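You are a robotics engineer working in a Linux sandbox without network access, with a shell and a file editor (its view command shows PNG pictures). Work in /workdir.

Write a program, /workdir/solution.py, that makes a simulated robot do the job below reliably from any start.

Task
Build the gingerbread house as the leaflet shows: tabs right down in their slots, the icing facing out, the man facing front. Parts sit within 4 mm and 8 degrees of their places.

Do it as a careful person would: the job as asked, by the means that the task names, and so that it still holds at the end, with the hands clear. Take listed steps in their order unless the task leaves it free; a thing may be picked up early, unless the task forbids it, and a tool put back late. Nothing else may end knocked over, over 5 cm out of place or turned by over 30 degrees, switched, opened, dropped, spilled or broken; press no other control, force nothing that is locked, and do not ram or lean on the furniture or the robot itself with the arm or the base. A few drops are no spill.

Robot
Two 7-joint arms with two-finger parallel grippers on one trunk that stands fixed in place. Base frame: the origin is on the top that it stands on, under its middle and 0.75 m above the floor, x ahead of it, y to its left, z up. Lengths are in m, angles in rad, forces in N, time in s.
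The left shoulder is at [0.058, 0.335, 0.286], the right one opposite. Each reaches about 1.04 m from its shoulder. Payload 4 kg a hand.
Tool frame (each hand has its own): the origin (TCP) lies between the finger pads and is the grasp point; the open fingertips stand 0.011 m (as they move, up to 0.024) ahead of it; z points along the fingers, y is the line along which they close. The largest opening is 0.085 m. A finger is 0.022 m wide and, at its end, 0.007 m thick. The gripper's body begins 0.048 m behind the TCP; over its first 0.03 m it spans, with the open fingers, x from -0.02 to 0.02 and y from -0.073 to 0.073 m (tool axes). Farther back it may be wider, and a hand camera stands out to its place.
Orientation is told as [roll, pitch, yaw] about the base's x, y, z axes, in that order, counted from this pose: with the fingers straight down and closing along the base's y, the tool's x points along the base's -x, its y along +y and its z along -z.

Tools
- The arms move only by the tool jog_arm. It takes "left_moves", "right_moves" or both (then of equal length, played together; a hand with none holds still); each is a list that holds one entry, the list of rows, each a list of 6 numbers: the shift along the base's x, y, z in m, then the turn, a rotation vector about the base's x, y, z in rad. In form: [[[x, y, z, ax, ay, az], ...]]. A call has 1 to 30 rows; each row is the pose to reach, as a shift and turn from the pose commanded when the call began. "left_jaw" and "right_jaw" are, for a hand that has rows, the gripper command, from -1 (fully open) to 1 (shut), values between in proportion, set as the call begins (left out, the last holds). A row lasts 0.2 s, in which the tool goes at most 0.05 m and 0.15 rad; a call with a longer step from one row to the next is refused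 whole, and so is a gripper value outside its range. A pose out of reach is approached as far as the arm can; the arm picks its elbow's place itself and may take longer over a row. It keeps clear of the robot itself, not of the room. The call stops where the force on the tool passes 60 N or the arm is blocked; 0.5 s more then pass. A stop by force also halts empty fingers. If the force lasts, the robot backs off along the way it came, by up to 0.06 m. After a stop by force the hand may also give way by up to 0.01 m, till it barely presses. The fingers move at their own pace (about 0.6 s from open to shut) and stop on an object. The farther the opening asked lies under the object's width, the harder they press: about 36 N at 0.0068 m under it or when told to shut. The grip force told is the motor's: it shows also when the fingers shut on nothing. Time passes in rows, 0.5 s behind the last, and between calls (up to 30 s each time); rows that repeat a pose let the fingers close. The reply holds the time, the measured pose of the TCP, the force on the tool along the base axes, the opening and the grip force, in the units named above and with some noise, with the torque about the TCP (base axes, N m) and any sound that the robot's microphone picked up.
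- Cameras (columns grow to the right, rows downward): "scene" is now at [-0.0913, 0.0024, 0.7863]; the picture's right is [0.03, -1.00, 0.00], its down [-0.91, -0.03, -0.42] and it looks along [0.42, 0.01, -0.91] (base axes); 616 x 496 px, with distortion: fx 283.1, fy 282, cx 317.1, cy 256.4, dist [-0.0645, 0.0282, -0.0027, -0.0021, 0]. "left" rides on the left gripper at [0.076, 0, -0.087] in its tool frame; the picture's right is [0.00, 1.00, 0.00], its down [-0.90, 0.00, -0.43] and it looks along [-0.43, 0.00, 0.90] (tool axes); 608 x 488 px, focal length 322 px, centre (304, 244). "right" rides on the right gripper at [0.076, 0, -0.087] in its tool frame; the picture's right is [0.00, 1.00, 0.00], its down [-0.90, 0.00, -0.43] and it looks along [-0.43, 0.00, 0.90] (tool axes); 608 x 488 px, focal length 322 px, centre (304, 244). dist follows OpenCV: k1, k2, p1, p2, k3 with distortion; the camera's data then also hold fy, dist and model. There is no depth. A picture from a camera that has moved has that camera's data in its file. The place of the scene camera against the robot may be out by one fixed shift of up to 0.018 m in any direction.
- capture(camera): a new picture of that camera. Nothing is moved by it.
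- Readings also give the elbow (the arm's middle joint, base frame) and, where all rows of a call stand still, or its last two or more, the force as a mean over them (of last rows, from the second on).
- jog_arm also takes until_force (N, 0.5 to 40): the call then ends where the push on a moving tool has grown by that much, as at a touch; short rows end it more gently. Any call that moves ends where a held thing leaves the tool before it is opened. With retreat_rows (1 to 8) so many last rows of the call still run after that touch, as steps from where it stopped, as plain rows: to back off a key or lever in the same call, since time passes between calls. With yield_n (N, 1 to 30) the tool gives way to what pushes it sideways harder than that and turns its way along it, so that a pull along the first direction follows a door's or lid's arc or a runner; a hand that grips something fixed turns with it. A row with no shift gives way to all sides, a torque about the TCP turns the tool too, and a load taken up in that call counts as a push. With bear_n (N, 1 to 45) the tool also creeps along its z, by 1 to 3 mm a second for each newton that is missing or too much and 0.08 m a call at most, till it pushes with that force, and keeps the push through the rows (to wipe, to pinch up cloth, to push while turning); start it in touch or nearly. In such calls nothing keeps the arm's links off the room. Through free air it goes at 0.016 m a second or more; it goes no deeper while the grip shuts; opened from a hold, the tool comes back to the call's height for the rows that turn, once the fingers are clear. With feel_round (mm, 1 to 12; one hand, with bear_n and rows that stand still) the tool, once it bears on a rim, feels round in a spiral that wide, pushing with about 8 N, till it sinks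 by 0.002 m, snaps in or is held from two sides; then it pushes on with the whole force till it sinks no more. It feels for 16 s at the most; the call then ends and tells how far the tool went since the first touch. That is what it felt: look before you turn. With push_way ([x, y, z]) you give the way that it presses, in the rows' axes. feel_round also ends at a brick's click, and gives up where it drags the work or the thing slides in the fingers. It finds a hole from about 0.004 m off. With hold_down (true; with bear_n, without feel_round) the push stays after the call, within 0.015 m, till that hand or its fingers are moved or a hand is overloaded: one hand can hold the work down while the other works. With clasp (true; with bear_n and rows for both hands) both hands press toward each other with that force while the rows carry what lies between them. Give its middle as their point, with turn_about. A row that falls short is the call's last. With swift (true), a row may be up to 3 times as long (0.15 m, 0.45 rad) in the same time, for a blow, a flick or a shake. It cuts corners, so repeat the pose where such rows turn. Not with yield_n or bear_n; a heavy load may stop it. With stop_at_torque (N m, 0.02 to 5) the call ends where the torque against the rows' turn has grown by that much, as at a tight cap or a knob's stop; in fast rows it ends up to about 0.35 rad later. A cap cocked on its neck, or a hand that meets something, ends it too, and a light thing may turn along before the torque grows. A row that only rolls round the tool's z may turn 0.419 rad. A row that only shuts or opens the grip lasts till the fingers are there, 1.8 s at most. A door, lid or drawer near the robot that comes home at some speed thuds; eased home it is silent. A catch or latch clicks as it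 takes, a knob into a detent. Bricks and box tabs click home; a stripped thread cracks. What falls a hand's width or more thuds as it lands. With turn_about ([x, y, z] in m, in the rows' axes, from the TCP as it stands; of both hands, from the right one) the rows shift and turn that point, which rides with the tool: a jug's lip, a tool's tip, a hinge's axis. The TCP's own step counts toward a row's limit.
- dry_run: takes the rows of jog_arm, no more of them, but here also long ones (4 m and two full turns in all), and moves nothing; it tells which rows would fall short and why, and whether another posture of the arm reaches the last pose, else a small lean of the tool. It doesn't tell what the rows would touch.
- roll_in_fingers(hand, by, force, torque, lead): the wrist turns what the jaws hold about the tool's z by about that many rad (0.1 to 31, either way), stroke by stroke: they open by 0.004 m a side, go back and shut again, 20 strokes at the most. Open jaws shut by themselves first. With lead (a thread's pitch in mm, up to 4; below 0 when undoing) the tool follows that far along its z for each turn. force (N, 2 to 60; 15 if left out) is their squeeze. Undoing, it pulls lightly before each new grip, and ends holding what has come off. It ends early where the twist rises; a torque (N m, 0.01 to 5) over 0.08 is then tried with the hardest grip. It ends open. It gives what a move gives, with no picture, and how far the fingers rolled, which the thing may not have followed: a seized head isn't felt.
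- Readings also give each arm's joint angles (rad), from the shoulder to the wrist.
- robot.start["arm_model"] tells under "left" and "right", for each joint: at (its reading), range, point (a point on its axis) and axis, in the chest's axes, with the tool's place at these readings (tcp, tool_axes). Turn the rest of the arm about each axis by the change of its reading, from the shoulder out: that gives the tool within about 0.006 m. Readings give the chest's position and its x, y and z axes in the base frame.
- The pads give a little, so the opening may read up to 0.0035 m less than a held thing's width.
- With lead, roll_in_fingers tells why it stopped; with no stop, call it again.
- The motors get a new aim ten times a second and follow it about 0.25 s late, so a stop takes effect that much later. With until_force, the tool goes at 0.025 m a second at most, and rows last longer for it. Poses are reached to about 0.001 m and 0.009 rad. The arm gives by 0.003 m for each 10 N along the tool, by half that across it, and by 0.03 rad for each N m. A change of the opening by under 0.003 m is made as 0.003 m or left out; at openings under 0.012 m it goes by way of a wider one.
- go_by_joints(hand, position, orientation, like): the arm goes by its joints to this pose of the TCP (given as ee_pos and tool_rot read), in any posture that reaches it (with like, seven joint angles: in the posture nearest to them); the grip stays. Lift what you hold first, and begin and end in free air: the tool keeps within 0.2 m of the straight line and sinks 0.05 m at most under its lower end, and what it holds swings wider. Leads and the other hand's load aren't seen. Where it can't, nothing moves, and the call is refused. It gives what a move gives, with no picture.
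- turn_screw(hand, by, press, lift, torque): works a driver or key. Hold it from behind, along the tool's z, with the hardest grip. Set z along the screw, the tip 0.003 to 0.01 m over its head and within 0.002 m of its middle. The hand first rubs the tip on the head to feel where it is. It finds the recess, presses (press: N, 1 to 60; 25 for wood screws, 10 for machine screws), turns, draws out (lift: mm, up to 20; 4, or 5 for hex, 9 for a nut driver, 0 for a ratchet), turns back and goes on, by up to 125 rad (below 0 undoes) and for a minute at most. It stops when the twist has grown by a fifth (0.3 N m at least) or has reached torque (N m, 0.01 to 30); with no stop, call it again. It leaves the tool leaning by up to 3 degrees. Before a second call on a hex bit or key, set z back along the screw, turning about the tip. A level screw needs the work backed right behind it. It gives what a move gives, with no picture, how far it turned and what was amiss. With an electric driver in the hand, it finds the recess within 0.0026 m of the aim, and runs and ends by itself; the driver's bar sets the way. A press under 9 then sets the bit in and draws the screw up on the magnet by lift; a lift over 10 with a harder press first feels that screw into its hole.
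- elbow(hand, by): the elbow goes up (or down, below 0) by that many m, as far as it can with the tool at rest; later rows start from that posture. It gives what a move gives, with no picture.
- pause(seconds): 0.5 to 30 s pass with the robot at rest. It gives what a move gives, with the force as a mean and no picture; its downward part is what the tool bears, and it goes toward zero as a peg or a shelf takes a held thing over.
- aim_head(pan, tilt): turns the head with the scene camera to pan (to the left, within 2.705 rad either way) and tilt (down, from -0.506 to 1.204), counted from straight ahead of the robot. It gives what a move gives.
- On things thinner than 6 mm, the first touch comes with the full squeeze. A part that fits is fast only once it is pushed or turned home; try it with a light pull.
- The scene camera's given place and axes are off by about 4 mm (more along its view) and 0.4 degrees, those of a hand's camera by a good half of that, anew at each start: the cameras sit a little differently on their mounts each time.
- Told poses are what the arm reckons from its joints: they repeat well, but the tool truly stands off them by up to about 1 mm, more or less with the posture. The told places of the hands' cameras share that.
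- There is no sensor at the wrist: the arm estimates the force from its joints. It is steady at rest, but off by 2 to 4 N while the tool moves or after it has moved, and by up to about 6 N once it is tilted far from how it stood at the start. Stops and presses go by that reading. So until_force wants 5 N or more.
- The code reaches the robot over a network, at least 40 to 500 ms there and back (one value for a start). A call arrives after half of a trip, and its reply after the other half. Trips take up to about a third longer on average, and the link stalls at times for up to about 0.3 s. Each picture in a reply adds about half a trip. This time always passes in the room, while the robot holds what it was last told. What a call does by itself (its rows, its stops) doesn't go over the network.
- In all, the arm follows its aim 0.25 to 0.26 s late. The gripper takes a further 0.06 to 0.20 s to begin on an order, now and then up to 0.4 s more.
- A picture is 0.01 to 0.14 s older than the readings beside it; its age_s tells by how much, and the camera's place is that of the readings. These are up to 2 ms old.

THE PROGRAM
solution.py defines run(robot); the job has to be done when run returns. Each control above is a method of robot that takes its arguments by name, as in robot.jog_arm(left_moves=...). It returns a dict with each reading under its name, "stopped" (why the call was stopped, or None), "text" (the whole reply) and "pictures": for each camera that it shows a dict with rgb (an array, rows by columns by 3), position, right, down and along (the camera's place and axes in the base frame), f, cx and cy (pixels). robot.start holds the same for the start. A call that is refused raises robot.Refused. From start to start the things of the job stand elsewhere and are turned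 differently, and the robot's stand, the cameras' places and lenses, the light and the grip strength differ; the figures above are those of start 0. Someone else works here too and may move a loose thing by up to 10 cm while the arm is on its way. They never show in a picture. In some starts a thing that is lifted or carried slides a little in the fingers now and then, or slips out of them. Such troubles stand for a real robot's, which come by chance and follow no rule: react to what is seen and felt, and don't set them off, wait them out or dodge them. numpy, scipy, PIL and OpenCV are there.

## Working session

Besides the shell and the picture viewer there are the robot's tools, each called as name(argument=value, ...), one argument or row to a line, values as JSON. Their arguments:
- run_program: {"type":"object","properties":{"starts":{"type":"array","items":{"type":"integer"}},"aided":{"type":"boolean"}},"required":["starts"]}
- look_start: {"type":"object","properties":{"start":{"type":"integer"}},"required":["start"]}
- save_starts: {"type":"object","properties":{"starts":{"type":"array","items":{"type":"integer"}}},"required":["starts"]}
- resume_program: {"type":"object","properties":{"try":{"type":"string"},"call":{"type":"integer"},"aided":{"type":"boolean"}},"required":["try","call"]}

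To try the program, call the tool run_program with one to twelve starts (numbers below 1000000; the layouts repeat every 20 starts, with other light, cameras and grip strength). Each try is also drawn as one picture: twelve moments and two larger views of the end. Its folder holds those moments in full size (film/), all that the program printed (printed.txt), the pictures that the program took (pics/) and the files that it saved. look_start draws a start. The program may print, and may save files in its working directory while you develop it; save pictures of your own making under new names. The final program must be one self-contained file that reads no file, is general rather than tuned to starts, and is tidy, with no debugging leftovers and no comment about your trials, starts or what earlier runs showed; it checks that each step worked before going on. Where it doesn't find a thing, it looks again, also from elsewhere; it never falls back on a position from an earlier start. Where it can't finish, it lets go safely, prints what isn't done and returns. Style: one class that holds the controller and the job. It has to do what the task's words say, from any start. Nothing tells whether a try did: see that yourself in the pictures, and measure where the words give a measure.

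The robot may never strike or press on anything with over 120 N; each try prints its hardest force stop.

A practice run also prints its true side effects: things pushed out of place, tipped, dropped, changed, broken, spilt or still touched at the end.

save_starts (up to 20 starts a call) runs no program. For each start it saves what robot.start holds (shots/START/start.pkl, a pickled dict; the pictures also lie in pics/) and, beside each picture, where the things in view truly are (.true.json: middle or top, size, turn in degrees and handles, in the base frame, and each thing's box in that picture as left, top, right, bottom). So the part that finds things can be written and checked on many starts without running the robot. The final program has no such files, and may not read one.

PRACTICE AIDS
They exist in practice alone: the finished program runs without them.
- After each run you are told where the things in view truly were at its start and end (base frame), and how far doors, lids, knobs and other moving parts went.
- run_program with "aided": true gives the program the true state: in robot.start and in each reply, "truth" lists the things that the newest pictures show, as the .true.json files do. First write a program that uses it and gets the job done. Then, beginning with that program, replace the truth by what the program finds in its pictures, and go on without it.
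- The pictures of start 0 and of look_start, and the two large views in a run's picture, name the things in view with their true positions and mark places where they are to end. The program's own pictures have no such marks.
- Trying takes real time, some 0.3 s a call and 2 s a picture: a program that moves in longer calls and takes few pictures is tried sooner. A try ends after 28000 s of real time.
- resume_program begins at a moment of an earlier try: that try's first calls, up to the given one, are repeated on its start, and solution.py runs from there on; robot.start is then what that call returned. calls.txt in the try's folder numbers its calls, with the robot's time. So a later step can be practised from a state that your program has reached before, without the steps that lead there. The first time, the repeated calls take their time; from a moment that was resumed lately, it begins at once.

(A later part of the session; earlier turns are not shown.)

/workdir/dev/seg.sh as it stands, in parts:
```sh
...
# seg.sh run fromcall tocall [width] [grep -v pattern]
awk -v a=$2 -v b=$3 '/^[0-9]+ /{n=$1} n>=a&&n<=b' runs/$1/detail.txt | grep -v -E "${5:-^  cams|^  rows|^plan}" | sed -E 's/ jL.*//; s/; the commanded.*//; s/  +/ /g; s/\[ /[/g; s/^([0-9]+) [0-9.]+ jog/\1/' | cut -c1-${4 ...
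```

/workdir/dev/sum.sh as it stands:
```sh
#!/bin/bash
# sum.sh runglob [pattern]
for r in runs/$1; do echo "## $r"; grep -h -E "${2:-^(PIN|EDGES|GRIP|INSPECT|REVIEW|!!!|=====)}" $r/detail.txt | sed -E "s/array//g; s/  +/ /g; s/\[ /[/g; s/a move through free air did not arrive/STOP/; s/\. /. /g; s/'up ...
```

run_program(
  starts=[160,161,162,163,164,165],
)

```text
start 160: the program ran to its end; ended at 2067 s after 818 calls; force stops 0; side effects: none; picture: runs/022_start160/film.png
truly, at the start (base frame, m): door gable middle [0.263, -0.143, 0.076], turned 45.0 degrees; window gable middle [0.173, -0.053, 0.076], turned 45.0 degrees; gingerbread wall middle [0.581, 0.204, 0.043], turned 45.0 degrees; gingerbread wall middle [0.507, 0.278, 0.043], turned 45.0 degrees; gingerbread fir middle [0.315, -0.251, 0.054], turned 45.0 degrees; gingerbread fir middle [0.704, 0.152, 0.054], turned 45.0 degrees; gingerbread man middle [0.376, -0.192, 0.05], turned 45.0 degrees; gingerbread roof middle [0.121, -0.197, 0.05], turned 135.0 degrees; gingerbread roof middle [0.646, 0.328, 0.05], turned -45.0 degrees; candy stick middle [0.713, 0.113, 0.02], turned 42.0 degrees; lollipop middle [0.643, 0.092, 0.049], turned 45.0 degrees; lollipop middle [0.76, 0.209, 0.049], turned 45.0 degrees; gingerbread leaflet middle [0.235, 0.241, 0.133], turned 45.0 degrees; gingerbread ground middle [0.407, 0.053, 0.019], turned 45.0 degrees; gingerbread work board middle [0.435, 0.032, 0.013], turned 45.0 degrees
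truly, at the end (base frame, m): door gable middle [0.263, -0.143, 0.076], turned 45.0 degrees; window gable middle [0.174, -0.053, 0.076], turned 44.0 degrees; gingerbread wall middle [0.581, 0.204, 0.043], turned 45.0 degrees; gingerbread wall middle [0.507, 0.278, 0.043], turned 45.0 degrees; gingerbread fir middle [0.315, -0.251, 0.054], turned 45.0 degrees; gingerbread fir middle [0.704, 0.152, 0.054], turned 45.0 degrees; gingerbread man middle [0.376, -0.192, 0.05], turned 45.0 degrees; gingerbread roof middle [0.136, -0.152, 0.043], turned 136.0 degrees; gingerbread roof middle [0.646, 0.328, 0.05], turned -45.0 degrees; candy stick middle [0.713, 0.113, 0.02], turned 42.0 degrees; lollipop middle [0.458, 0.147, 0.052], turned -135.0 degrees; lollipop middle [0.575, -0.049, 0.017], turned 85.0 degrees; gingerbread ground middle [0.407, 0.053, 0.019], turned 45.0 degrees; gingerbread leaflet middle [0.235, 0.241, 0.133], turned 45.0 degrees; gingerbread work board middle [0.435, 0.032, 0.013], turned 45.0 degrees
truly, parts that move: coffee mill crank turns from 0 (shut) to 360 (open) degrees: -0 at the start, -0 to -0 on the way, -0 at the end; spinner lid turns from 0 (shut) to 100 (open) degrees: -0 at the start, -0 to -0 on the way, -0 at the end; spinner basket turns from 0 (shut) to 360 (open) degrees: -0 at the start, -0 to -0 on the way, -0 at the end
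roof: it has slipped out of the fingers
roof: the fingers met something on the way down
roof: it is nowhere to be seen
roof: the fingers found no hold on its edges
roof: it is nowhere to be seen
roof: it is nowhere to be seen
roof: the fingers met something on the way down
lollipop: it has slipped out of the fingers
lollipop: it has slipped out of the fingers
lollipop: it has slipped out of the fingers
lollipop: the fingers found no hold on its edges
lollipop: the fingers found no hold on its edges
lollipop: the fingers found no hold on its edges
lollipop: the fingers found no hold on its edges
lollipop: the fingers found no hold on its edges
lollipop: the fingers found no hold on its edges
lollipop: the fingers found no hold on its edges
Not done: lollipop 8
Not done: window gable, door gable, wall, wall, roof, roof, candy stick, lollipop, man, fir, fir
calls 818 t 2067.2 site [406.78  53.    26.52   0.05  -0.02  44.99]

start 161: the program ran to its end; ended at 677 s after 355 calls; force stops 0; side effects: none; picture: runs/022_start161/film.png
truly, at the start (base frame, m): door gable middle [0.263, -0.143, 0.076], turned 45.0 degrees; window gable middle [0.173, -0.053, 0.076], turned 45.0 degrees; gingerbread wall middle [0.581, 0.204, 0.043], turned 45.0 degrees; gingerbread wall middle [0.507, 0.278, 0.043], turned 45.0 degrees; gingerbread fir middle [0.315, -0.251, 0.054], turned 45.0 degrees; gingerbread fir middle [0.704, 0.152, 0.054], turned 45.0 degrees; gingerbread man middle [0.376, -0.192, 0.05], turned 45.0 degrees; gingerbread roof middle [0.121, -0.197, 0.05], turned 135.0 degrees; gingerbread roof middle [0.646, 0.328, 0.05], turned -45.0 degrees; candy stick middle [0.714, 0.1, 0.02], turned -124.0 degrees; lollipop middle [0.643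, 0.092, 0.049], turned 45.0 degrees; lollipop middle [0.76, 0.209, 0.049], turned 45.0 degrees; gingerbread leaflet middle [0.23, 0.237, 0.133], turned 45.0 degrees; gingerbread ground middle [0.407, 0.053, 0.019], turned 45.0 degrees; gingerbread work board middle [0.435, 0.032, 0.013], turned 45.0 degrees; spinner lid middle [0.503, 0.649, 0.156], turned to -0.0 degrees (shut 0.0, open 100.0)
truly, at the end (base frame, m): door gable middle [0.263, -0.143, 0.076], turned 45.0 degrees; window gable middle [0.173, -0.053, 0.076], turned 45.0 degrees; gingerbread wall middle [0.581, 0.204, 0.043], turned 45.0 degrees; gingerbread wall middle [0.507, 0.278, 0.043], turned 45.0 degrees; gingerbread fir middle [0.315, -0.251, 0.054], turned 45.0 degrees; gingerbread fir middle [0.704, 0.152, 0.054], turned 45.0 degrees; gingerbread man middle [0.376, -0.192, 0.05], turned 45.0 degrees; gingerbread roof middle [0.121, -0.197, 0.05], turned 135.0 degrees; gingerbread roof middle [0.646, 0.327, 0.05], turned -45.0 degrees; candy stick middle [0.714, 0.1, 0.02], turned -124.0 degrees; lollipop middle [0.458, 0.147, 0.052], turned -135.0 degrees; lollipop middle [0.313, 0.002, 0.052], turned -135.0 degrees; gingerbread ground middle [0.407, 0.053, 0.019], turned 45.0 degrees; gingerbread leaflet middle [0.23, 0.237, 0.133], turned 45.0 degrees; gingerbread work board middle [0.435, 0.032, 0.013], turned 45.0 degrees
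truly, parts that move: spinner lid turns from 0 (shut) to 100 (open) degrees: -0 at the start, -0 to -0 on the way, -0 at the end; spinner basket turns from 0 (shut) to 360 (open) degrees: -0 at the start, -0 to -0 on the way, -0 at the end; coffee mill crank turns from 0 (shut) to 360 (open) degrees: -0 at the start, -0 to -0 on the way, -0 at the end
roof: it has slipped out of the fingers
roof recovered
lollipop: it has slipped out of the fingers
lollipop: it has slipped out of the fingers
lollipop: the fingers found no hold on its edges
Not done: window gable, door gable, wall, wall, roof, roof, candy stick, man, fir, fir
calls 355 t 676.7 site [406.12  52.8   26.52   0.1    0.03  44.99]

start 162: the program ran to its end; ended at 1445 s after 672 calls; force stops 0; side effects: none; picture: runs/022_start162/film.png
truly, at the start (base frame, m): door gable middle [0.263, -0.143, 0.076], turned 45.0 degrees; window gable middle [0.173, -0.053, 0.076], turned 45.0 degrees; gingerbread wall middle [0.581, 0.204, 0.043], turned 45.0 degrees; gingerbread wall middle [0.507, 0.278, 0.043], turned 45.0 degrees; gingerbread fir middle [0.315, -0.251, 0.054], turned 45.0 degrees; gingerbread fir middle [0.704, 0.152, 0.054], turned 45.0 degrees; gingerbread man middle [0.376, -0.192, 0.05], turned 45.0 degrees; gingerbread roof middle [0.121, -0.197, 0.05], turned 135.0 degrees; gingerbread roof middle [0.646, 0.328, 0.05], turned -45.0 degrees; candy stick middle [0.214, -0.079, 0.02], turned -145.0 degrees; lollipop middle [0.643, 0.092, 0.049], turned 45.0 degrees; lollipop middle [0.76, 0.209, 0.049], turned 45.0 degrees; gingerbread leaflet middle [0.224, 0.232, 0.133], turned 46.0 degrees; gingerbread ground middle [0.407, 0.053, 0.019], turned 45.0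 degrees; gingerbread work board middle [0.435, 0.032, 0.013], turned 45.0 degrees
truly, at the end (base frame, m): door gable middle [0.268, -0.148, 0.076], turned 45.0 degrees; window gable middle [0.168, -0.048, 0.076], turned 45.0 degrees; gingerbread wall middle [0.581, 0.204, 0.043], turned 45.0 degrees; gingerbread wall middle [0.507, 0.278, 0.043], turned 45.0 degrees; gingerbread fir middle [0.315, -0.251, 0.054], turned 45.0 degrees; gingerbread fir middle [0.704, 0.152, 0.054], turned 45.0 degrees; gingerbread man middle [0.376, -0.192, 0.05], turned 45.0 degrees; gingerbread roof middle [0.122, -0.198, 0.05], turned 135.0 degrees; gingerbread roof middle [0.646, 0.328, 0.05], turned -45.0 degrees; candy stick middle [0.212, -0.075, 0.02], turned -145.0 degrees; lollipop middle [0.605, -0.007, 0.017], turned 119.0 degrees; lollipop middle [0.312, 0.001, 0.052], turned -135.0 degrees; gingerbread ground middle [0.407, 0.053, 0.019], turned 45.0 degrees; gingerbread leaflet middle [0.224, 0.232, 0.133], turned 46.0 degrees; gingerbread work board middle [0.435, 0.032, 0.013], turned 45.0 degrees
truly, parts that move: spinner lid turns from 0 (shut) to 100 (open) degrees: -0 at the start, -0 to -0 on the way, -0 at the end; spinner basket turns from 0 (shut) to 360 (open) degrees: -0 at the start, -0 to -0 on the way, -0 at the end; coffee mill crank turns from 0 (shut) to 360 (open) degrees: -0 at the start, -0 to -0 on the way, -0 at the end
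roof: it has slipped out of the fingers
roof: it is nowhere to be seen
roof: it has slipped out of the fingers
roof recovered
lollipop: it has slipped out of the fingers
lollipop: the fingers met something on the way down
lollipop: the fingers met something on the way down
lollipop: the fingers met something on the way down
lollipop: the fingers met something on the way down
lollipop: the fingers met something on the way down
lollipop: the fingers met something on the way down
lollipop: the fingers met something on the way down
lollipop: the fingers met something on the way down
Not done: lollipop 7
lollipop: it has slipped out of the fingers
lollipop: it has slipped out of the fingers
lollipop: it does not lie where it was seen
lollipop: it has slipped out of the fingers
Not done: window gable, door gable, wall, wall, roof, roof, candy stick, lollipop, man, fir, fir
calls 672 t 1444.9 site [405.87  53.65  26.49   0.16   0.11  44.97]

start 163: the program ran to its end; ended at 1334 s after 763 calls; force stops 0; side effects: none; picture: runs/022_start163/film.png
truly, at the start (base frame, m): door gable middle [0.263, -0.143, 0.076], turned 45.0 degrees; window gable middle [0.173, -0.053, 0.076], turned 45.0 degrees; gingerbread wall middle [0.581, 0.204, 0.043], turned 45.0 degrees; gingerbread wall middle [0.507, 0.278, 0.043], turned 45.0 degrees; gingerbread fir middle [0.315, -0.251, 0.054], turned 45.0 degrees; gingerbread fir middle [0.704, 0.152, 0.054], turned 45.0 degrees; gingerbread man middle [0.376, -0.192, 0.05], turned 45.0 degrees; gingerbread roof middle [0.121, -0.197, 0.05], turned 135.0 degrees; gingerbread roof middle [0.646, 0.328, 0.05], turned -45.0 degrees; candy stick middle [0.445, -0.102, 0.02], turned 44.0 degrees; lollipop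 middle [0.643, 0.092, 0.049], turned 45.0 degrees; lollipop middle [0.76, 0.209, 0.049], turned 45.0 degrees; gingerbread ground middle [0.407, 0.053, 0.019], turned 45.0 degrees; gingerbread work board middle [0.435, 0.032, 0.013], turned 45.0 degrees; gingerbread leaflet middle [0.23, 0.237, 0.133], turned 45.0 degrees
truly, at the end (base frame, m): door gable middle [0.263, -0.143, 0.076], turned 45.0 degrees; window gable middle [0.167, -0.048, 0.076], turned 45.0 degrees; gingerbread wall middle [0.581, 0.204, 0.043], turned 45.0 degrees; gingerbread wall middle [0.507, 0.278, 0.043], turned 45.0 degrees; gingerbread fir middle [0.315, -0.251, 0.054], turned 45.0 degrees; gingerbread fir middle [0.704, 0.152, 0.054], turned 45.0 degrees; gingerbread man middle [0.376, -0.192, 0.05], turned 45.0 degrees; gingerbread roof middle [0.121, -0.197, 0.05], turned 135.0 degrees; gingerbread roof middle [0.646, 0.327, 0.05], turned -45.0 degrees; candy stick middle [0.448, -0.101, 0.02], turned 46.0 degrees; lollipop middle [0.458, 0.144, 0.052], turned -135.0 degrees; lollipop middle [0.591, 0.02, 0.017], turned -45.0 degrees; gingerbread ground middle [0.407, 0.053, 0.019], turned 45.0 degrees; gingerbread leaflet middle [0.23, 0.237, 0.133], turned 45.0 degrees; gingerbread work board middle [0.435, 0.032, 0.013], turned 45.0 degrees
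truly, parts that move: spinner lid turns from 0 (shut) to 100 (open) degrees: -0 at the start, -0 to -0 on the way, -0 at the end; spinner basket turns from 0 (shut) to 360 (open) degrees: -0 at the start, -0 to -0 on the way, -0 at the end
roof: it has slipped out of the fingers
roof: it has slipped out of the fingers
roof: it has slipped out of the fingers
roof recovered
lollipop: the fingers found no hold on it
lollipop: the fingers found no hold on it
lollipop: it has slipped out of the fingers
lollipop: it has slipped out of the fingers
lollipop: the fingers met something on the way down
lollipop: the fingers met something on the way down
lollipop: the fingers met something on the way down
lollipop: the fingers met something on the way down
lollipop: the fingers met something on the way down
lollipop: the fingers met something on the way down
lollipop: the fingers met something on the way down
lollipop: the fingers met something on the way down
Not done: lollipop 8
Not done: window gable, door gable, wall, wall, roof, roof, candy stick, lollipop, man, fir, fir
calls 763 t 1334.0 site [407.38  52.51  25.8    0.09   0.09  44.88]

start 164: the program ran to its end; ended at 1768 s after 686 calls; force stops 0; side effects: none; picture: runs/022_start164/film.png
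truly, at the start (base frame, m): door gable middle [0.263, -0.143, 0.076], turned 45.0 degrees; window gable middle [0.173, -0.053, 0.076], turned 45.0 degrees; gingerbread wall middle [0.581, 0.204, 0.043], turned 45.0 degrees; gingerbread wall middle [0.507, 0.278, 0.043], turned 45.0 degrees; gingerbread fir middle [0.315, -0.251, 0.054], turned 45.0 degrees; gingerbread fir middle [0.704, 0.152, 0.054], turned 45.0 degrees; gingerbread man middle [0.376, -0.192, 0.05], turned 45.0 degrees; gingerbread roof middle [0.121, -0.197, 0.05], turned 135.0 degrees; gingerbread roof middle [0.646, 0.328, 0.05], turned -45.0 degrees; candy stick middle [0.566, -0.055, 0.02], turned 30.0 degrees; lollipop middle [0.643, 0.092, 0.049], turned 45.0 degrees; lollipop middle [0.76, 0.209, 0.049], turned 45.0 degrees; gingerbread leaflet middle [0.23, 0.237, 0.133], turned 45.0 degrees; gingerbread ground middle [0.407, 0.053, 0.019], turned 45.0 degrees; gingerbread work board middle [0.435, 0.032, 0.013], turned 45.0 degrees
truly, at the end (base frame, m): door gable middle [0.263, -0.143, 0.076], turned 45.0 degrees; window gable middle [0.173, -0.053, 0.076], turned 45.0 degrees; gingerbread wall middle [0.581, 0.204, 0.043], turned 45.0 degrees; gingerbread wall middle [0.507, 0.278, 0.043], turned 45.0 degrees; gingerbread fir middle [0.315, -0.251, 0.054], turned 45.0 degrees; gingerbread fir middle [0.704, 0.152, 0.054], turned 45.0 degrees; gingerbread man middle [0.376, -0.192, 0.05], turned 45.0 degrees; gingerbread roof middle [0.121, -0.197, 0.05], turned 135.0 degrees; gingerbread roof middle [0.647, 0.327, 0.05], turned -45.0 degrees; candy stick middle [0.566, -0.055, 0.02], turned 30.0 degrees; lollipop middle [0.57, 0.033, 0.017], turned 159.0 degrees; lollipop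 middle [0.313, 0.002, 0.052], turned 45.0 degrees; gingerbread ground middle [0.407, 0.053, 0.019], turned 45.0 degrees; gingerbread leaflet middle [0.23, 0.237, 0.133], turned 45.0 degrees; gingerbread work board middle [0.435, 0.032, 0.013], turned 45.0 degrees
truly, parts that move: spinner lid turns from 0 (shut) to 100 (open) degrees: -0 at the start, -0 to -0 on the way, -0 at the end; spinner basket turns from 0 (shut) to 360 (open) degrees: -0 at the start, -0 to -0 on the way, -0 at the end; coffee mill crank turns from 0 (shut) to 360 (open) degrees: -0 at the start, -0 to -0 on the way, -0 at the end
roof: it has slipped out of the fingers
roof recovered
lollipop: it has slipped out of the fingers
lollipop: the fingers found no hold on its edges
lollipop: the fingers found no hold on its edges
lollipop: the fingers found no hold on its edges
lollipop: the fingers met something on the way down
lollipop: the fingers met something on the way down
lollipop: the fingers met something on the way down
lollipop: the fingers met something on the way down
lollipop: the fingers met something on the way down
Not done: lollipop 7
lollipop: it has slipped out of the fingers
lollipop: the fingers found no hold on its edges
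lollipop: the fingers found no hold on its edges
lollipop: the fingers found no hold on its edges
lollipop: the fingers found no hold on its edges
lollipop: the fingers found no hold on its edges
lollipop: the fingers found no hold on its edges
Not done: window gable, door gable, wall, wall, roof, roof, candy stick, lollipop, man, fir, fir
calls 686 t 1767.3 site [406.56  53.86  26.4    0.15   0.07  44.91]

start 165: the program ran to its end; ended at 1262 s after 527 calls; force stops 0; side effects: none; picture: runs/022_start165/film.png
truly, at the start (base frame, m): door gable middle [0.263, -0.143, 0.076], turned 45.0 degrees; window gable middle [0.173, -0.053, 0.076], turned 45.0 degrees; gingerbread wall middle [0.581, 0.204, 0.043], turned 45.0 degrees; gingerbread wall middle [0.507, 0.278, 0.043], turned 45.0 degrees; gingerbread fir middle [0.315, -0.251, 0.054], turned 45.0 degrees; gingerbread fir middle [0.704, 0.152, 0.054], turned 45.0 degrees; gingerbread man middle [0.376, -0.192, 0.05], turned 45.0 degrees; gingerbread roof middle [0.121, -0.197, 0.05], turned 135.0 degrees; gingerbread roof middle [0.646, 0.328, 0.05], turned -45.0 degrees; candy stick middle [0.498, -0.051, 0.02], turned -134.0 degrees; lollipop middle [0.643, 0.092, 0.049], turned 45.0 degrees; lollipop middle [0.76, 0.209, 0.049], turned 45.0 degrees; gingerbread leaflet middle [0.23, 0.237, 0.133], turned 45.0 degrees; gingerbread ground middle [0.407, 0.053, 0.019], turned 45.0 degrees; gingerbread work board middle [0.435, 0.032, 0.013], turned 45.0 degrees
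truly, at the end (base frame, m): door gable middle [0.263, -0.142, 0.076], turned 45.0 degrees; window gable middle [0.173, -0.053, 0.076], turned 45.0 degrees; gingerbread wall middle [0.581, 0.205, 0.043], turned 44.0 degrees; gingerbread wall middle [0.506, 0.278, 0.043], turned 45.0 degrees; gingerbread fir middle [0.315, -0.251, 0.054], turned 45.0 degrees; gingerbread fir middle [0.703, 0.152, 0.054], turned 45.0 degrees; gingerbread man middle [0.376, -0.192, 0.05], turned 45.0 degrees; gingerbread roof middle [0.501, 0.166, 0.023], turned 134.0 degrees; gingerbread roof middle [0.646, 0.328, 0.05], turned -45.0 degrees; candy stick middle [0.498, -0.051, 0.02], turned -134.0 degrees; lollipop middle [0.457, 0.147, 0.052], turned 45.0 degrees; lollipop middle [0.604, 0.032, 0.017], turned 135.0 degrees; gingerbread ground middle [0.406, 0.053, 0.019], turned 45.0 degrees; gingerbread leaflet middle [0.23, 0.237, 0.133], turned 45.0 degrees; gingerbread work board middle [0.435, 0.032, 0.013], turned 45.0 degrees
truly, parts that move: coffee mill crank turns from 0 (shut) to 360 (open) degrees: -0 at the start, -0 to -0 on the way, -0 at the end; spinner lid turns from 0 (shut) to 100 (open) degrees: -0 at the start, -0 to -0 on the way, -0 at the end; spinner basket turns from 0 (shut) to 360 (open) degrees: -0 at the start, -0 to -0 on the way, -0 at the end
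roof: it has slipped out of the fingers
roof: the fingers met something on the way down
roof: the fingers met something on the way down
roof: the fingers met something on the way down
roof: the fingers met something on the way down
roof: the fingers met something on the way down
roof: the fingers met something on the way down
lollipop: it has slipped out of the fingers
lollipop: it does not stay where it was seen
lollipop: it has slipped out of the fingers
lollipop: the fingers met something on the way down
lollipop: the fingers met something on the way down
lollipop: the fingers met something on the way down
lollipop: the fingers met something on the way down
lollipop: the fingers met something on the way down
lollipop: the fingers met something on the way down
lollipop: the fingers met something on the way down
lollipop: the fingers met something on the way down
Not done: lollipop 8
Not done: window gable, door gable, wall, wall, roof, roof, candy stick, lollipop, man, fir, fir
calls 527 t 1262.1 site [406.33  52.81  25.61   0.04   0.06  45.08]
```

```bash
cd /workdir; for r in 162 163; do bash dev/sum.sh "022_start$r" '^(PIN|EDGES|NOEDGES|NOPLAN|DRAG|!!!|GRIP .* right)' 110 | sed -E 's/ TRUE.*//; s/lollipop/L/g; s/offers //; s/the fingers //' | awk '!(s[substr($0,1,22)]++>2)' | head -44; done
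```

```text
## runs/022_start162
!!! FORCED DROP roof 5 18
!!! roof: it has slipped out of the fingers
PIN 0 roof m 0.24/109 False
PIN 1 roof m 0.18/349 False
!!! roof: it is nowhere to be seen
PIN 2 roof m 0.79/278 (([-282., 7., -0.]), ([0.12, 0.99, 0. ]))
PIN 3 roof m 0.42/353 (([132., 187., 13.]), ([-0. , 0.3 , 0.95]))
EDGES roof left [52. 0. 37.3] False gap 9.8 cost 7.2
!!! roof: it has slipped out of the fingers
PIN 4 roof m 0.80/333 (([-355., 17., 3.]), ([0.16, 0.99, -0.01]))
PIN 5 roof m 0.16/285 False
EDGES roof left [0. 0. 37.3] False gap 7.2 cost 6.5
PIN 6 roof m 0.57/345 (([-19., -160., -0.]), ([0.14, 0.98, -0.11]))
PIN 7 roof m 0.45/203 (([-19., -190., -6.]), ([0.16, 0.98, -0.08]))
EDGES roof right [-37. 0. 37.3] True gap 11.6 cost 1.1
GRIP roof right 74.4/3.0 74.4/3.2 74.4/3.4 74.4/3.7 74.4/3.3 74.4/3.3 74.4/2.9 74.4/3.6
PIN 8 roof m 0.56/394 (([4., -154., 190.]), ([0.01, 0.02, 1. ]))
!!! roof recovered
!!! FORCED DROP L 5 9
!!! L: it has slipped out of the fingers
PIN 9 L m 0.72/606 (([116., 33., 5.]), ([-0.04, -1. , -0.01]))
PIN 10 L m 0.72/606 (([116., 33., 5.]), ([-0.04, -1. , -0.01]))
EDGES L right [0. 0. 59.8] True gap 2.4 cost 1.6
GRIP L right 27.2/4.4
PIN 11 L m 0.73/130 (([-21., -126., 188.]), ([0.01, 0.02, 1. ]))
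!!! L: met something on the way down
!!! L: met something on the way down
!!! L: met something on the way down
!!! Not done: L 7
!!! FORCED DROP L 1 17
!!! L: it has slipped out of the fingers
PIN 12 L m 0.68/322 (([44., -147., -3.]), ([0.02, -1. , 0.05]))
PIN 13 L m 0.68/322 (([44., -147., -3.]), ([0.02, -1. , 0.05]))
EDGES L right [0. 0. 59.8] True gap 9.6 cost 0.4
GRIP L right 27.2/4.2
PIN 14 L m 0.34/65 (([-20., -125., 187.]), ([-0.1 , -0.04, 0.99]))
PIN 15 L m 0.54/100 (([-20., -125., 188.]), ([0.41, 0.7 , 0.58]))
PIN 16 L m 0.46/77 (([-24., -133., 173.]), ([-0.43, -0.64, 0.63]))
PIN 17 L m 0.61/275 (([80., -140., -8.]), ([-0.04, 1. , -0.01]))
PIN 18 L m 0.61/275 (([80., -140., -8.]), ([-0.04, 1. , -0.01]))
EDGES L right [0. 0. 59.8] True gap 4.5 cost 1.1
GRIP L right 28.3/0.4 26.0/3.0
!!! L: it has slipped out of the fingers
## runs/022_start163
!!! FORCED DROP roof 10 18
!!! roof: it has slipped out of the fingers
PIN 0 roof m 0.71/637 (([-154., -3., 2.]), ([-0.15, 0.99, 0.01]))
PIN 1 roof m 0.71/637 (([-154., -3., 2.]), ([-0.15, 0.99, 0.01]))
EDGES roof right [52. 0. 37.3] True gap 9.4 cost 1.2
GRIP roof right 74.5/2.7 74.5/3.0 74.5/3.3 74.5/3.4 74.5/3.0 74.5/3.6
!!! roof: it has slipped out of the fingers
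PIN 2 roof m 0.75/731 (([-129., -24., 5.]), ([0.08, 0.97, -0.25]))
PIN 3 roof m 0.16/307 False
EDGES roof right [-37. 0. 37.3] True gap 10.5 cost 1.2
GRIP roof right 74.2/3.1 74.2/3.9 74.5/2.6 74.2/2.6 74.2/2.8 74.2/3.0 74.2/2.6 74.2/3.2
!!! roof: it has slipped out of the fingers
PIN 4 roof m 0.68/555 (([-101., -85., 7.]), ([0.02, 1. , 0. ]))
PIN 5 roof m 0.68/555 (([-101., -85., 7.]), ([0.02, 1. , 0. ]))
EDGES roof right [-37. 0. 37.3] True gap 5.0 cost 1.8
GRIP roof right 74.5/4.5 74.2/2.9 74.2/3.2 74.5/4.1
PIN 6 roof m 0.50/350 (([5., -152., 190.]), ([-0. , 0.03, 1. ]))
!!! roof recovered
!!! L: found no hold on it
!!! L: found no hold on it
!!! FORCED DROP L 2 9
!!! L: it has slipped out of the fingers
PIN 7 L m 0.71/542 (([197., -56., -8.]), ([-0.04, 1. , 0.02]))
PIN 8 L m 0.71/542 (([197., -56., -8.]), ([-0.04, 1. , 0.02]))
EDGES L right [0. 0. 59.8] True gap 2.6 cost 6.1
GRIP L right 27.4/4.2
PIN 9 L m 0.79/157 (([-21., -127., 190.]), ([0.01, -0.02, 1. ]))
!!! FORCED DROP L 10 17
!!! L: it has slipped out of the fingers
PIN 10 L m 0.87/770 (([-35., -26., 5.]), ([-0.01, -1. , -0.01]))
PIN 11 L m 0.87/770 (([-35., -26., 5.]), ([-0.01, -1. , -0.01]))
EDGES L right [0. 0. 59.8] True gap 2.6 cost 1.4
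GRIP L right 27.4/4.7
PIN 12 L m 0.65/115 (([-21., -125., 189.]), ([0.02, 0.02, 1. ]))
!!! L: met something on the way down
!!! L: met something on the way down
!!! L: met something on the way down
!!! Not done: L 8
!!! Not done: window gable, door gable, wall, wall, roof, roof, candy stick, L, man, fir, fir
```

```bash
cd /workdir && L=$(grep -n "^PIN 11" runs/022_start162/detail.txt | cut -d: -f1); sed -n "$L,$((L+16))p" runs/022_start162/detail.txt | sed -E 's/ jL.*//; s/; the commanded.*//; s/  +/ /g; s/\[ /[/g' | cut -c1-170; L=$(grep -n "^PIN 9 " runs/022_start163/detail.txt | cut -d: -f1); sed -n "$L,$((L+9))p" runs/022_start163/detail.txt | sed -E 's/ jL.*//; s/; the commanded.*//; s/  +/ /g; s/\[ /[/g' | cut -c1-170;  L=$(grep -n "^PIN 12" runs/022_start163/detail.txt | cut -d: -f1); sed -n "$L,$((L+9))p" runs/022_start163/detail.txt | sed -E 's/ jL.*//; s/; the commanded.*//; s/  +/ /g; s/\[ /[/g' | cut -c1-170
```

```text
PIN 11 lollipop m 0.73/130 (array([-21., -126., 188.]), 'up', array([0.01, 0.02, 1. ])) TRUE? [] 1.3
plan lollipop [-7.12 0. 80.99 -37.42 -0. 176.07] gaps [-0.03 44.57]
251 596.7 jog 16 l [-46.8 -110. 259.2] F [1.4, -0.5, -0.8] w 0.0196 0.2 
 fit 463 [75] lollipop m 0.52/32 moved [-2.3 3.07 0. -0.12 -0.15 -0.61] at [-19.96 -122.06 128.55 0.67 -0.94 -36.26]
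 fit 464 [75] lollipop m 0.48/30 moved [-2.3 3.02 0. -0.15 -0.15 -0.69] at [-19.99 -122.1 128.55 0.64 -0.93 -36.34]
plan lollipop [-7.12 0. 80.99 -37.42 -0. 176.07] gaps [-0.45 44.57]
253 600.0 jog 8 lU [-33.4 -115.1 224.1] F [0.3, -0.5, 0.4] w 0.0196 0.0 stopped in row 7 (left hand): the force on the tool changed by as much as was asked (hand 
254 601.0 jog 1 l [-36. -111.1 234.6] F [0.7, 1.0, -0.7] w 0.0196 0.1 
255 603.0 jog 7 lU [-31.4 -114.1 223.2] F [0.6, -0.5, 1.7] w 0.0196 0.6 stopped in row 6 (left hand): the force on the tool changed by as much as was asked (hand 
256 604.0 jog 1 l [-37.2 -112. 234.5] F [1.7, -0.7, -1.0] w 0.0196 0.0 
!!! lollipop: the fingers met something on the way down
plan lollipop [-7.12 0. 80.99 -37.42 -0. 176.07] gaps [-0.45 44.57]
257 605.5 jog 3 l [-46.7 -106.5 257.7] F [1.4, -0.7, -0.7] w 0.0196 0.0 
 fit 465 [76] lollipop m 0.50/31 moved [0.26 -0.22 0. -0.01 0.02 -0.52] at [-19.4 -123.45 126.25 0.67 -0.92 -36.72]
 fit 466 [76] lollipop m 0.47/29 moved [0.31 -0.42 0. 0.03 0.02 -0.4 ] at [-19.48 -123.64 126.25 0.71 -0.93 -36.6 ]
plan lollipop [-7.12 0. 80.99 -37.42 -0. 176.07] gaps [-0.46 44.57]
259 608.9 jog 8 lU [-32.2 -116.2 222.1] F [-0.1, -0.6, 1.4] w 0.0196 0.1 stopped in row 7 (left hand): the force on the tool changed by as much as was asked (hand 
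PIN 9 lollipop m 0.79/157 (array([-21., -127., 190.]), 'up', array([0.01, -0.02, 1. ])) TRUE? [] 1.3
plan lollipop [3.64 0. 82.12 0. 12. 0. ] gaps [0.08 39.5 ]
299 631.5 jog 16 l [-33.8 -119.7 266.1] F [1.9, 0.4, 0.5] w 0.0194 0.1 
 fit 400 [72] lollipop m 0.52/30 moved [0.23 -4.46 0.01 0.13 0.01 -0.73] at [-18.74 -121.62 130.55 0.43 -1.27 146.32]
 fit 401 [72] lollipop m 0.68/42 moved [0.21 -4.78 0. 0.17 0.01 0.47] at [-18.56 -121.36 130.55 0.42 -1.24 147.51]
plan lollipop [0. 0. 82.5 0. 0. 0. ] gaps [-0.38 45.63]
301 633.6 jog 4 l [-18.5 -123.9 268.1] F [0.5, 0.0, 0.3] w 0.0194 0.0 
302 636.6 jog 8 lU [-18.1 -122.9 213.1] F [1.8, -0.4, 0.3] w 0.0194 0.1 
303 638.0 jog 2 l [-18.4 -123.2 213.3] F [1.7, -0.3, -0.1] w 0.0101 2.1 
GRIP lollipop left 10.1/2.1
PIN 12 lollipop m 0.65/115 (array([-21., -125., 189.]), 'up', array([0.02, 0.02, 1. ])) TRUE? [] 1.1
plan lollipop [-7.12 0. 80.99 -37.42 -0. 176.07] gaps [-0.15 39.5 ]
708 1238.5 jog 16 l [-46.9 -109.3 260.9] F [0.2, 0.0, 0.5] w 0.0194 0.0 
 fit 661 [123] lollipop m 0.60/37 moved [-1.79 2. 0. -0.02 -0.12 0.69] at [-19.6 -122.71 129.56 0.43 -1.44 -34.53]
 fit 662 [123] lollipop m 0.56/35 moved [-1.82 1.93 0. -0.03 -0.12 0.36] at [-19.66 -122.75 129.56 0.43 -1.44 -34.86]
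plan lollipop [-7.12 0. 80.99 -37.42 -0. 176.07] gaps [-0.34 39.5 ]
710 1241.9 jog 8 lU [-33.4 -115.5 224.4] F [0.9, -0.9, 1.1] w 0.0194 0.8 stopped in row 7 (left hand): the force on the tool changed by as much as was asked (hand 
711 1242.8 jog 1 l [-37.9 -111.4 235.3] F [1.1, 0.2, 0.4] w 0.0194 0.1 
712 1244.9 jog 7 lU [-32.2 -116.7 222.6] F [0.7, -0.4, 0.6] w 0.0194 0.1 stopped in row 7 (left hand): the force on the tool changed by as much as was asked (hand 
713 1246.6 jog 1 l [-36.2 -111.2 234.8] F [1.4, -0.1, 0.2] w 0.0194 0.1 
```

```bash
cd /workdir && for r in 160 164 165; do bash dev/sum.sh "022_start$r" '^(PIN .*\(\(|PIN .*array|EDGES|NOEDGES|NOPLAN|DRAG|!!!|GRIP .* right|plan roof)' 118 | sed -E 's/ TRUE.*//; s/lollipop/L/g; s/offers //; s/the fingers //; s/^PIN [0-9]+/P/' | uniq | awk '!(s[substr($0,1,24)]++>2)' | head -40; done
```

```text
## runs/022_start160
plan roof [8. 0. 82.5 0. 0. 0. ] gaps [39.5 39.5]
!!! FORCED DROP roof 3 18
!!! roof: it has slipped out of the fingers
P roof m 0.52/138 (([-359., 41., 6.]), ([-0.27, -0.73, 0.63]))
plan roof [8. 0. 82.5 0. 0. 180. ] gaps [-3.93 39.5 ]
plan roof [8. 0. 82.5 0. 0. 180. ] gaps [-3.97 39.5 ]
!!! roof: met something on the way down
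P roof m 0.36/85 (([-263., 92., 44.]), ([-0.67, -0.05, -0.74]))
P roof m 0.27/241 (([98., 146., 60.]), ([-0.95, -0.29, -0.09]))
NOEDGES
DRAG roof
P roof m 0.66/135 (([71., 162., 24.]), ([0.61, 0.71, -0.34]))
NOEDGES
DRAG roof
!!! roof: it is nowhere to be seen
P roof m 0.28/216 (([100., 164., 64.]), ([-1. , -0.03, -0.09]))
NOEDGES
DRAG roof
P roof m 0.26/200 (([104., 172., 62.]), ([-0.99, 0.07, -0.1 ]))
EDGES roof right [52. 0. 37.3] True gap 42.2 cost 1.5
GRIP roof right 73.2/0.1 73.2/0.1 72.0/0.1 71.2/0.1 71.2/0.0 69.9/0.0 69.2/0.1 68.0/0.0
!!! roof: found no hold on its edges
P roof m 0.89/108 (([86., 143., 45.]), ([0.82, 0.54, -0.17]))
P roof m 0.45/98 (([75., 172., 18.]), ([0.58, -0.79, 0.19]))
P roof m 0.28/243 (([99., 148., 61.]), ([0.96, -0.25, 0.09]))
!!! roof: it is nowhere to be seen
P roof m 0.60/156 (([-342., 44., 21.]), ([-0.02, -0.74, 0.67]))
!!! roof: met something on the way down
!!! FORCED DROP L 2 9
!!! L: it has slipped out of the fingers
P L m 0.56/367 (([219., -78., -9.]), ([0.03, -1. , 0. ]))
EDGES L left [0. 0. 59.8] False gap 4.6 cost 6.8
P L m 0.50/190 (([-40., -163., 1.]), ([0.24, 0.97, 0.03]))
EDGES L right [0. 0. 59.8] True gap 9.5 cost 0.8
GRIP L right 27.9/7.0
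P L m 0.41/73 (([-21., -128., 190.]), ([-0. , 0.01, 1. ]))
!!! FORCED DROP L 4 17
!!! L: it has slipped out of the fingers
P L m 0.56/241 (([274., -70., -9.]), ([0.06, 1. , -0.03]))
## runs/022_start164
plan roof [8. 0. 82.5 0. 0. 180. ] gaps [39.5 39.5]
!!! FORCED DROP roof 16 18
!!! roof: it has slipped out of the fingers
P roof m 0.66/931 (([-178., 23., 33.]), ([0.11, 0.03, 0.99]))
P roof m 0.67/1063 (([-178., 23., 33.]), ([0.11, 0.03, 0.99]))
plan roof [8. 0. 82.5 0. 0. 180. ] gaps [23.48 39.5 ]
plan roof [8. 0. 82.5 0. 0. 180. ] gaps [23.69 39.5 ]
!!! roof recovered
!!! FORCED DROP L 3 9
!!! L: it has slipped out of the fingers
P L m 0.59/368 (([141., -32., -9.]), ([-0.04, 1. , -0.02]))
EDGES L right [0. 0. 59.8] False gap 2.5 cost 7.0
GRIP L right 26.8/3.7
P L m 0.53/202 (([123., -138., -10.]), ([-0.09, -0.99, 0.06]))
EDGES L right [0. 0. 59.8] True gap 0.6 cost 2.6
!!! L: found no hold on its edges
P L m 0.58/223 (([122., -138., -10.]), ([-0.08, -1. , 0.06]))
EDGES L right [0. 0. 59.8] True gap 1.0 cost 6.1
!!! L: found no hold on its edges
P L m 0.56/198 (([121., -140., -8.]), ([-0.06, -0.99, -0.09]))
EDGES L left [0. 0. 59.8] False gap 4.3 cost 6.8
P L m 0.57/262 (([-160., -100., -8.]), ([0.08, 1. , 0.01]))
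EDGES L left [0. 0. 59.8] False gap 2.9 cost 6.9
!!! L: found no hold on its edges
P L m 0.57/319 (([-179., -76., -8.]), ([-0.02, -1. , 0. ]))
GRIP L right 25.6/0.1 25.2/1.5 25.2/2.6
P L m 0.31/56 (([-22., -126., 186.]), ([-0.01, -0.04, 1. ]))
!!! L: met something on the way down
!!! Not done: L 7
!!! FORCED DROP L 12 17
!!! L: it has slipped out of the fingers
P L m 0.51/220 (([95., -143., -8.]), ([-0.28, -0.96, -0.02]))
P L m 0.48/208 (([96., -143., -8.]), ([-0.28, -0.96, -0.06]))
EDGES L left [0. 0. 59.8] False gap -0.8 cost 9.2
P L m 0.53/228 (([95., -143., -8.]), ([-0.28, -0.96, -0.04]))
P L m 0.47/195 (([95., -143., -7.]), ([0.08, 1. , 0. ]))
P L m 0.62/307 (([-182., 24., 1.]), ([0.99, -0.02, 0.13]))
NOEDGES
DRAG L
## runs/022_start165
plan roof [8. 0. 82.5 0. 0. 0. ] gaps [39.5 39.5]
!!! FORCED DROP roof 6 20
!!! roof: it has slipped out of the fingers
P roof m 0.72/752 (([179., 6., 28.]), ([-0.11, 0.52, 0.85]))
plan roof [8. 0. 82.5 0. 0. 0. ] gaps [-3.72 39.5 ]
!!! roof: met something on the way down
plan roof [8. 0. 82.5 0. 0. 0. ] gaps [-3.72 39.5 ]
!!! roof: met something on the way down
!!! roof: met something on the way down
!!! FORCED DROP L 3 9
!!! L: it has slipped out of the fingers
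P L m 0.55/342 (([138., -60., -1.]), ([0.98, 0. , 0.17]))
NOEDGES
DRAG L
P L m 0.60/344 (([138., -82., -0.]), ([0.98, -0. , 0.17]))
NOEDGES
DRAG L
P L m 0.58/366 (([147., -75., -8.]), ([0.04, 1. , -0.02]))
NOEDGES
DRAG L
P L m 0.47/260 (([177., -67., -9.]), ([0.04, 1. , -0.02]))
P L m 0.45/252 (([185., -68., -10.]), ([-0.06, -1. , -0.03]))
P L m 0.48/267 (([178., -67., -9.]), ([-0.03, -1. , -0.01]))
!!! L: it does not stay where it was seen
P L m 0.31/167 (([186., -66., -8.]), ([-0.11, 0.99, -0.13]))
P L m 0.34/186 (([179., -66., -9.]), ([-0.06, 0.98, -0.21]))
P L m 0.52/272 (([192., -64., -8.]), ([0.1 , -0.99, 0.01]))
EDGES L right [0. 0. 59.8] True gap 0.5 cost 3.9
GRIP L right 27.5/5.0
P L m 0.63/111 (([-20., -126., 188.]), ([-0., 0., 1.]))
!!! FORCED DROP L 4 17
!!! L: it has slipped out of the fingers
P L m 0.46/82 (([263., -114., -1.]), ([0.92, -0.38, 0.05]))
P L m 0.48/127 (([268., -102., -9.]), ([0.07, 0.99, -0.12]))
EDGES L left [0. 0. 59.8] False gap 3.0 cost 6.9
P L m 0.64/275 (([-160., -101., -9.]), ([0.01, -1. , -0.01]))
EDGES L left [0. 0. 59.8] False gap 3.7 cost 6.8
P L m 0.60/256 (([-159., -101., -9.]), ([0.01, -1. , -0.01]))
EDGES L right [0. 0. 59.8] True gap -1.8 cost 5.7
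```

```bash
cd /workdir && for r in 160 164; do grep -B4 "lollipop: the fingers found no hold on its edges" runs/022_start$r/detail.txt | grep -E " [lr]U |GRIP" | sed -E 's/ jL.*//; s/stopped in.*/STOP/; s/  +/ /g; s/\[ /[/g' | cut -c1-110; done;  bash dev/sum.sh "022_start160" '^(PIN .*lolli|EDGES lolli|NOEDGES|DRAG lolli|!!! lolli)' 118 | sed -E 's/ TRUE.*//; s/lollipop/L/g; s/offers //; s/the fingers //; s/^PIN [0-9]+/P/' | uniq | tail -28 | head -16
```

```text
616 1553.1 jog 7 rU [-15.8 -135.8 15.5] F [1.0, -1.1, 3.0] w 0.0369 0.6 STOP
641 1614.6 jog 7 rU [-16.7 -138.3 16.8] F [-0.3, -2.1, 1.6] w 0.0365 0.1 STOP
666 1679.4 jog 7 lU [-14.9 -138. 13.8] F [-0.6, 0.9, 1.3] w 0.0369 0.0 STOP
740 1874.4 jog 7 rU [32.5 -171.3 17. ] F [-0.2, 0.7, 1.9] w 0.0365 0.4 STOP
765 1938.2 jog 7 rU [33.7 -170.4 18.2] F [0.6, -0.8, 1.3] w 0.0365 0.2 STOP
790 2000.5 jog 7 lU [32.2 -173.7 16.3] F [0.0, -0.3, 0.1] w 0.0369 0.2 STOP
814 2059.3 jog 7 lU [34.2 -173.2 17.7] F [-0.2, 1.2, 1.2] w 0.0365 0.1 STOP
135 353.7 jog 7 rU [123.5 -137.8 11.6] F [-0.1, 0.4, 1.2] w 0.0368 0.2 STOP
160 417.3 jog 7 rU [123.2 -137.9 11.2] F [-0.5, 0.8, 0.6] w 0.0364 0.1 STOP
220 558.6 jog 7 lU [-157.6 -99.8 17.3] F [-0.6, 0.8, 1.9] w 0.0364 0.2 STOP
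336 838.1 jog 7 rU [95. -135.8 14.9] F [0.3, 1.1, 2.4] w 0.0364 0.0 STOP
361 903.8 jog 7 lU [93.9 -136.5 14.2] F [0.0, -1.9, 0.0] w 0.0364 0.0 STOP
385 968.9 jog 7 rU [94.8 -136.5 14.8] F [-0.2, 0.0, 1.5] w 0.0364 0.1 STOP
489 1259.2 jog 7 rU [-143.2 -122. 12.5] F [-0.8, -0.5, 1.8] w 0.0368 0.0 STOP
514 1329.0 jog 7 lU [-141.4 -123.5 12.8] F [0.0, 0.8, 0.9] w 0.0364 0.0 STOP
568 1471.2 jog 7 rU [-143. -122.1 12.4] F [-0.1, 1.4, 2.0] w 0.0368 0.1 STOP
EDGES L left [0. 0. 59.8] False gap 3.7 cost 6.8
!!! L: it has slipped out of the fingers
P L m 0.66/333 (([-17., -137., -9.]), ([-0.04, -1. , -0.02]))
EDGES L right [0. 0. 59.8] True gap 4.2 cost 1.4
!!! L: found no hold on its edges
P L m 0.65/326 (([-17., -139., -7.]), ([0. , 1. , 0.03]))
EDGES L right [0. 0. 59.8] True gap 7.1 cost 4.9
!!! L: found no hold on its edges
P L m 0.68/345 (([-17., -137., -8.]), ([0.13, 0.99, -0.01]))
EDGES L left [0. 0. 59.8] False gap 2.6 cost 7.1
!!! L: found no hold on its edges
P L m 0.68/341 (([-17., -138., -8.]), ([0.11, 0.99, -0. ]))
EDGES L left [0. 0. 59.8] False gap 3.5 cost 9.0
P L m 0.32/156 (([20., -161., -7.]), ([0.52, -0.85, -0.11]))
NOEDGES
DRAG L
```

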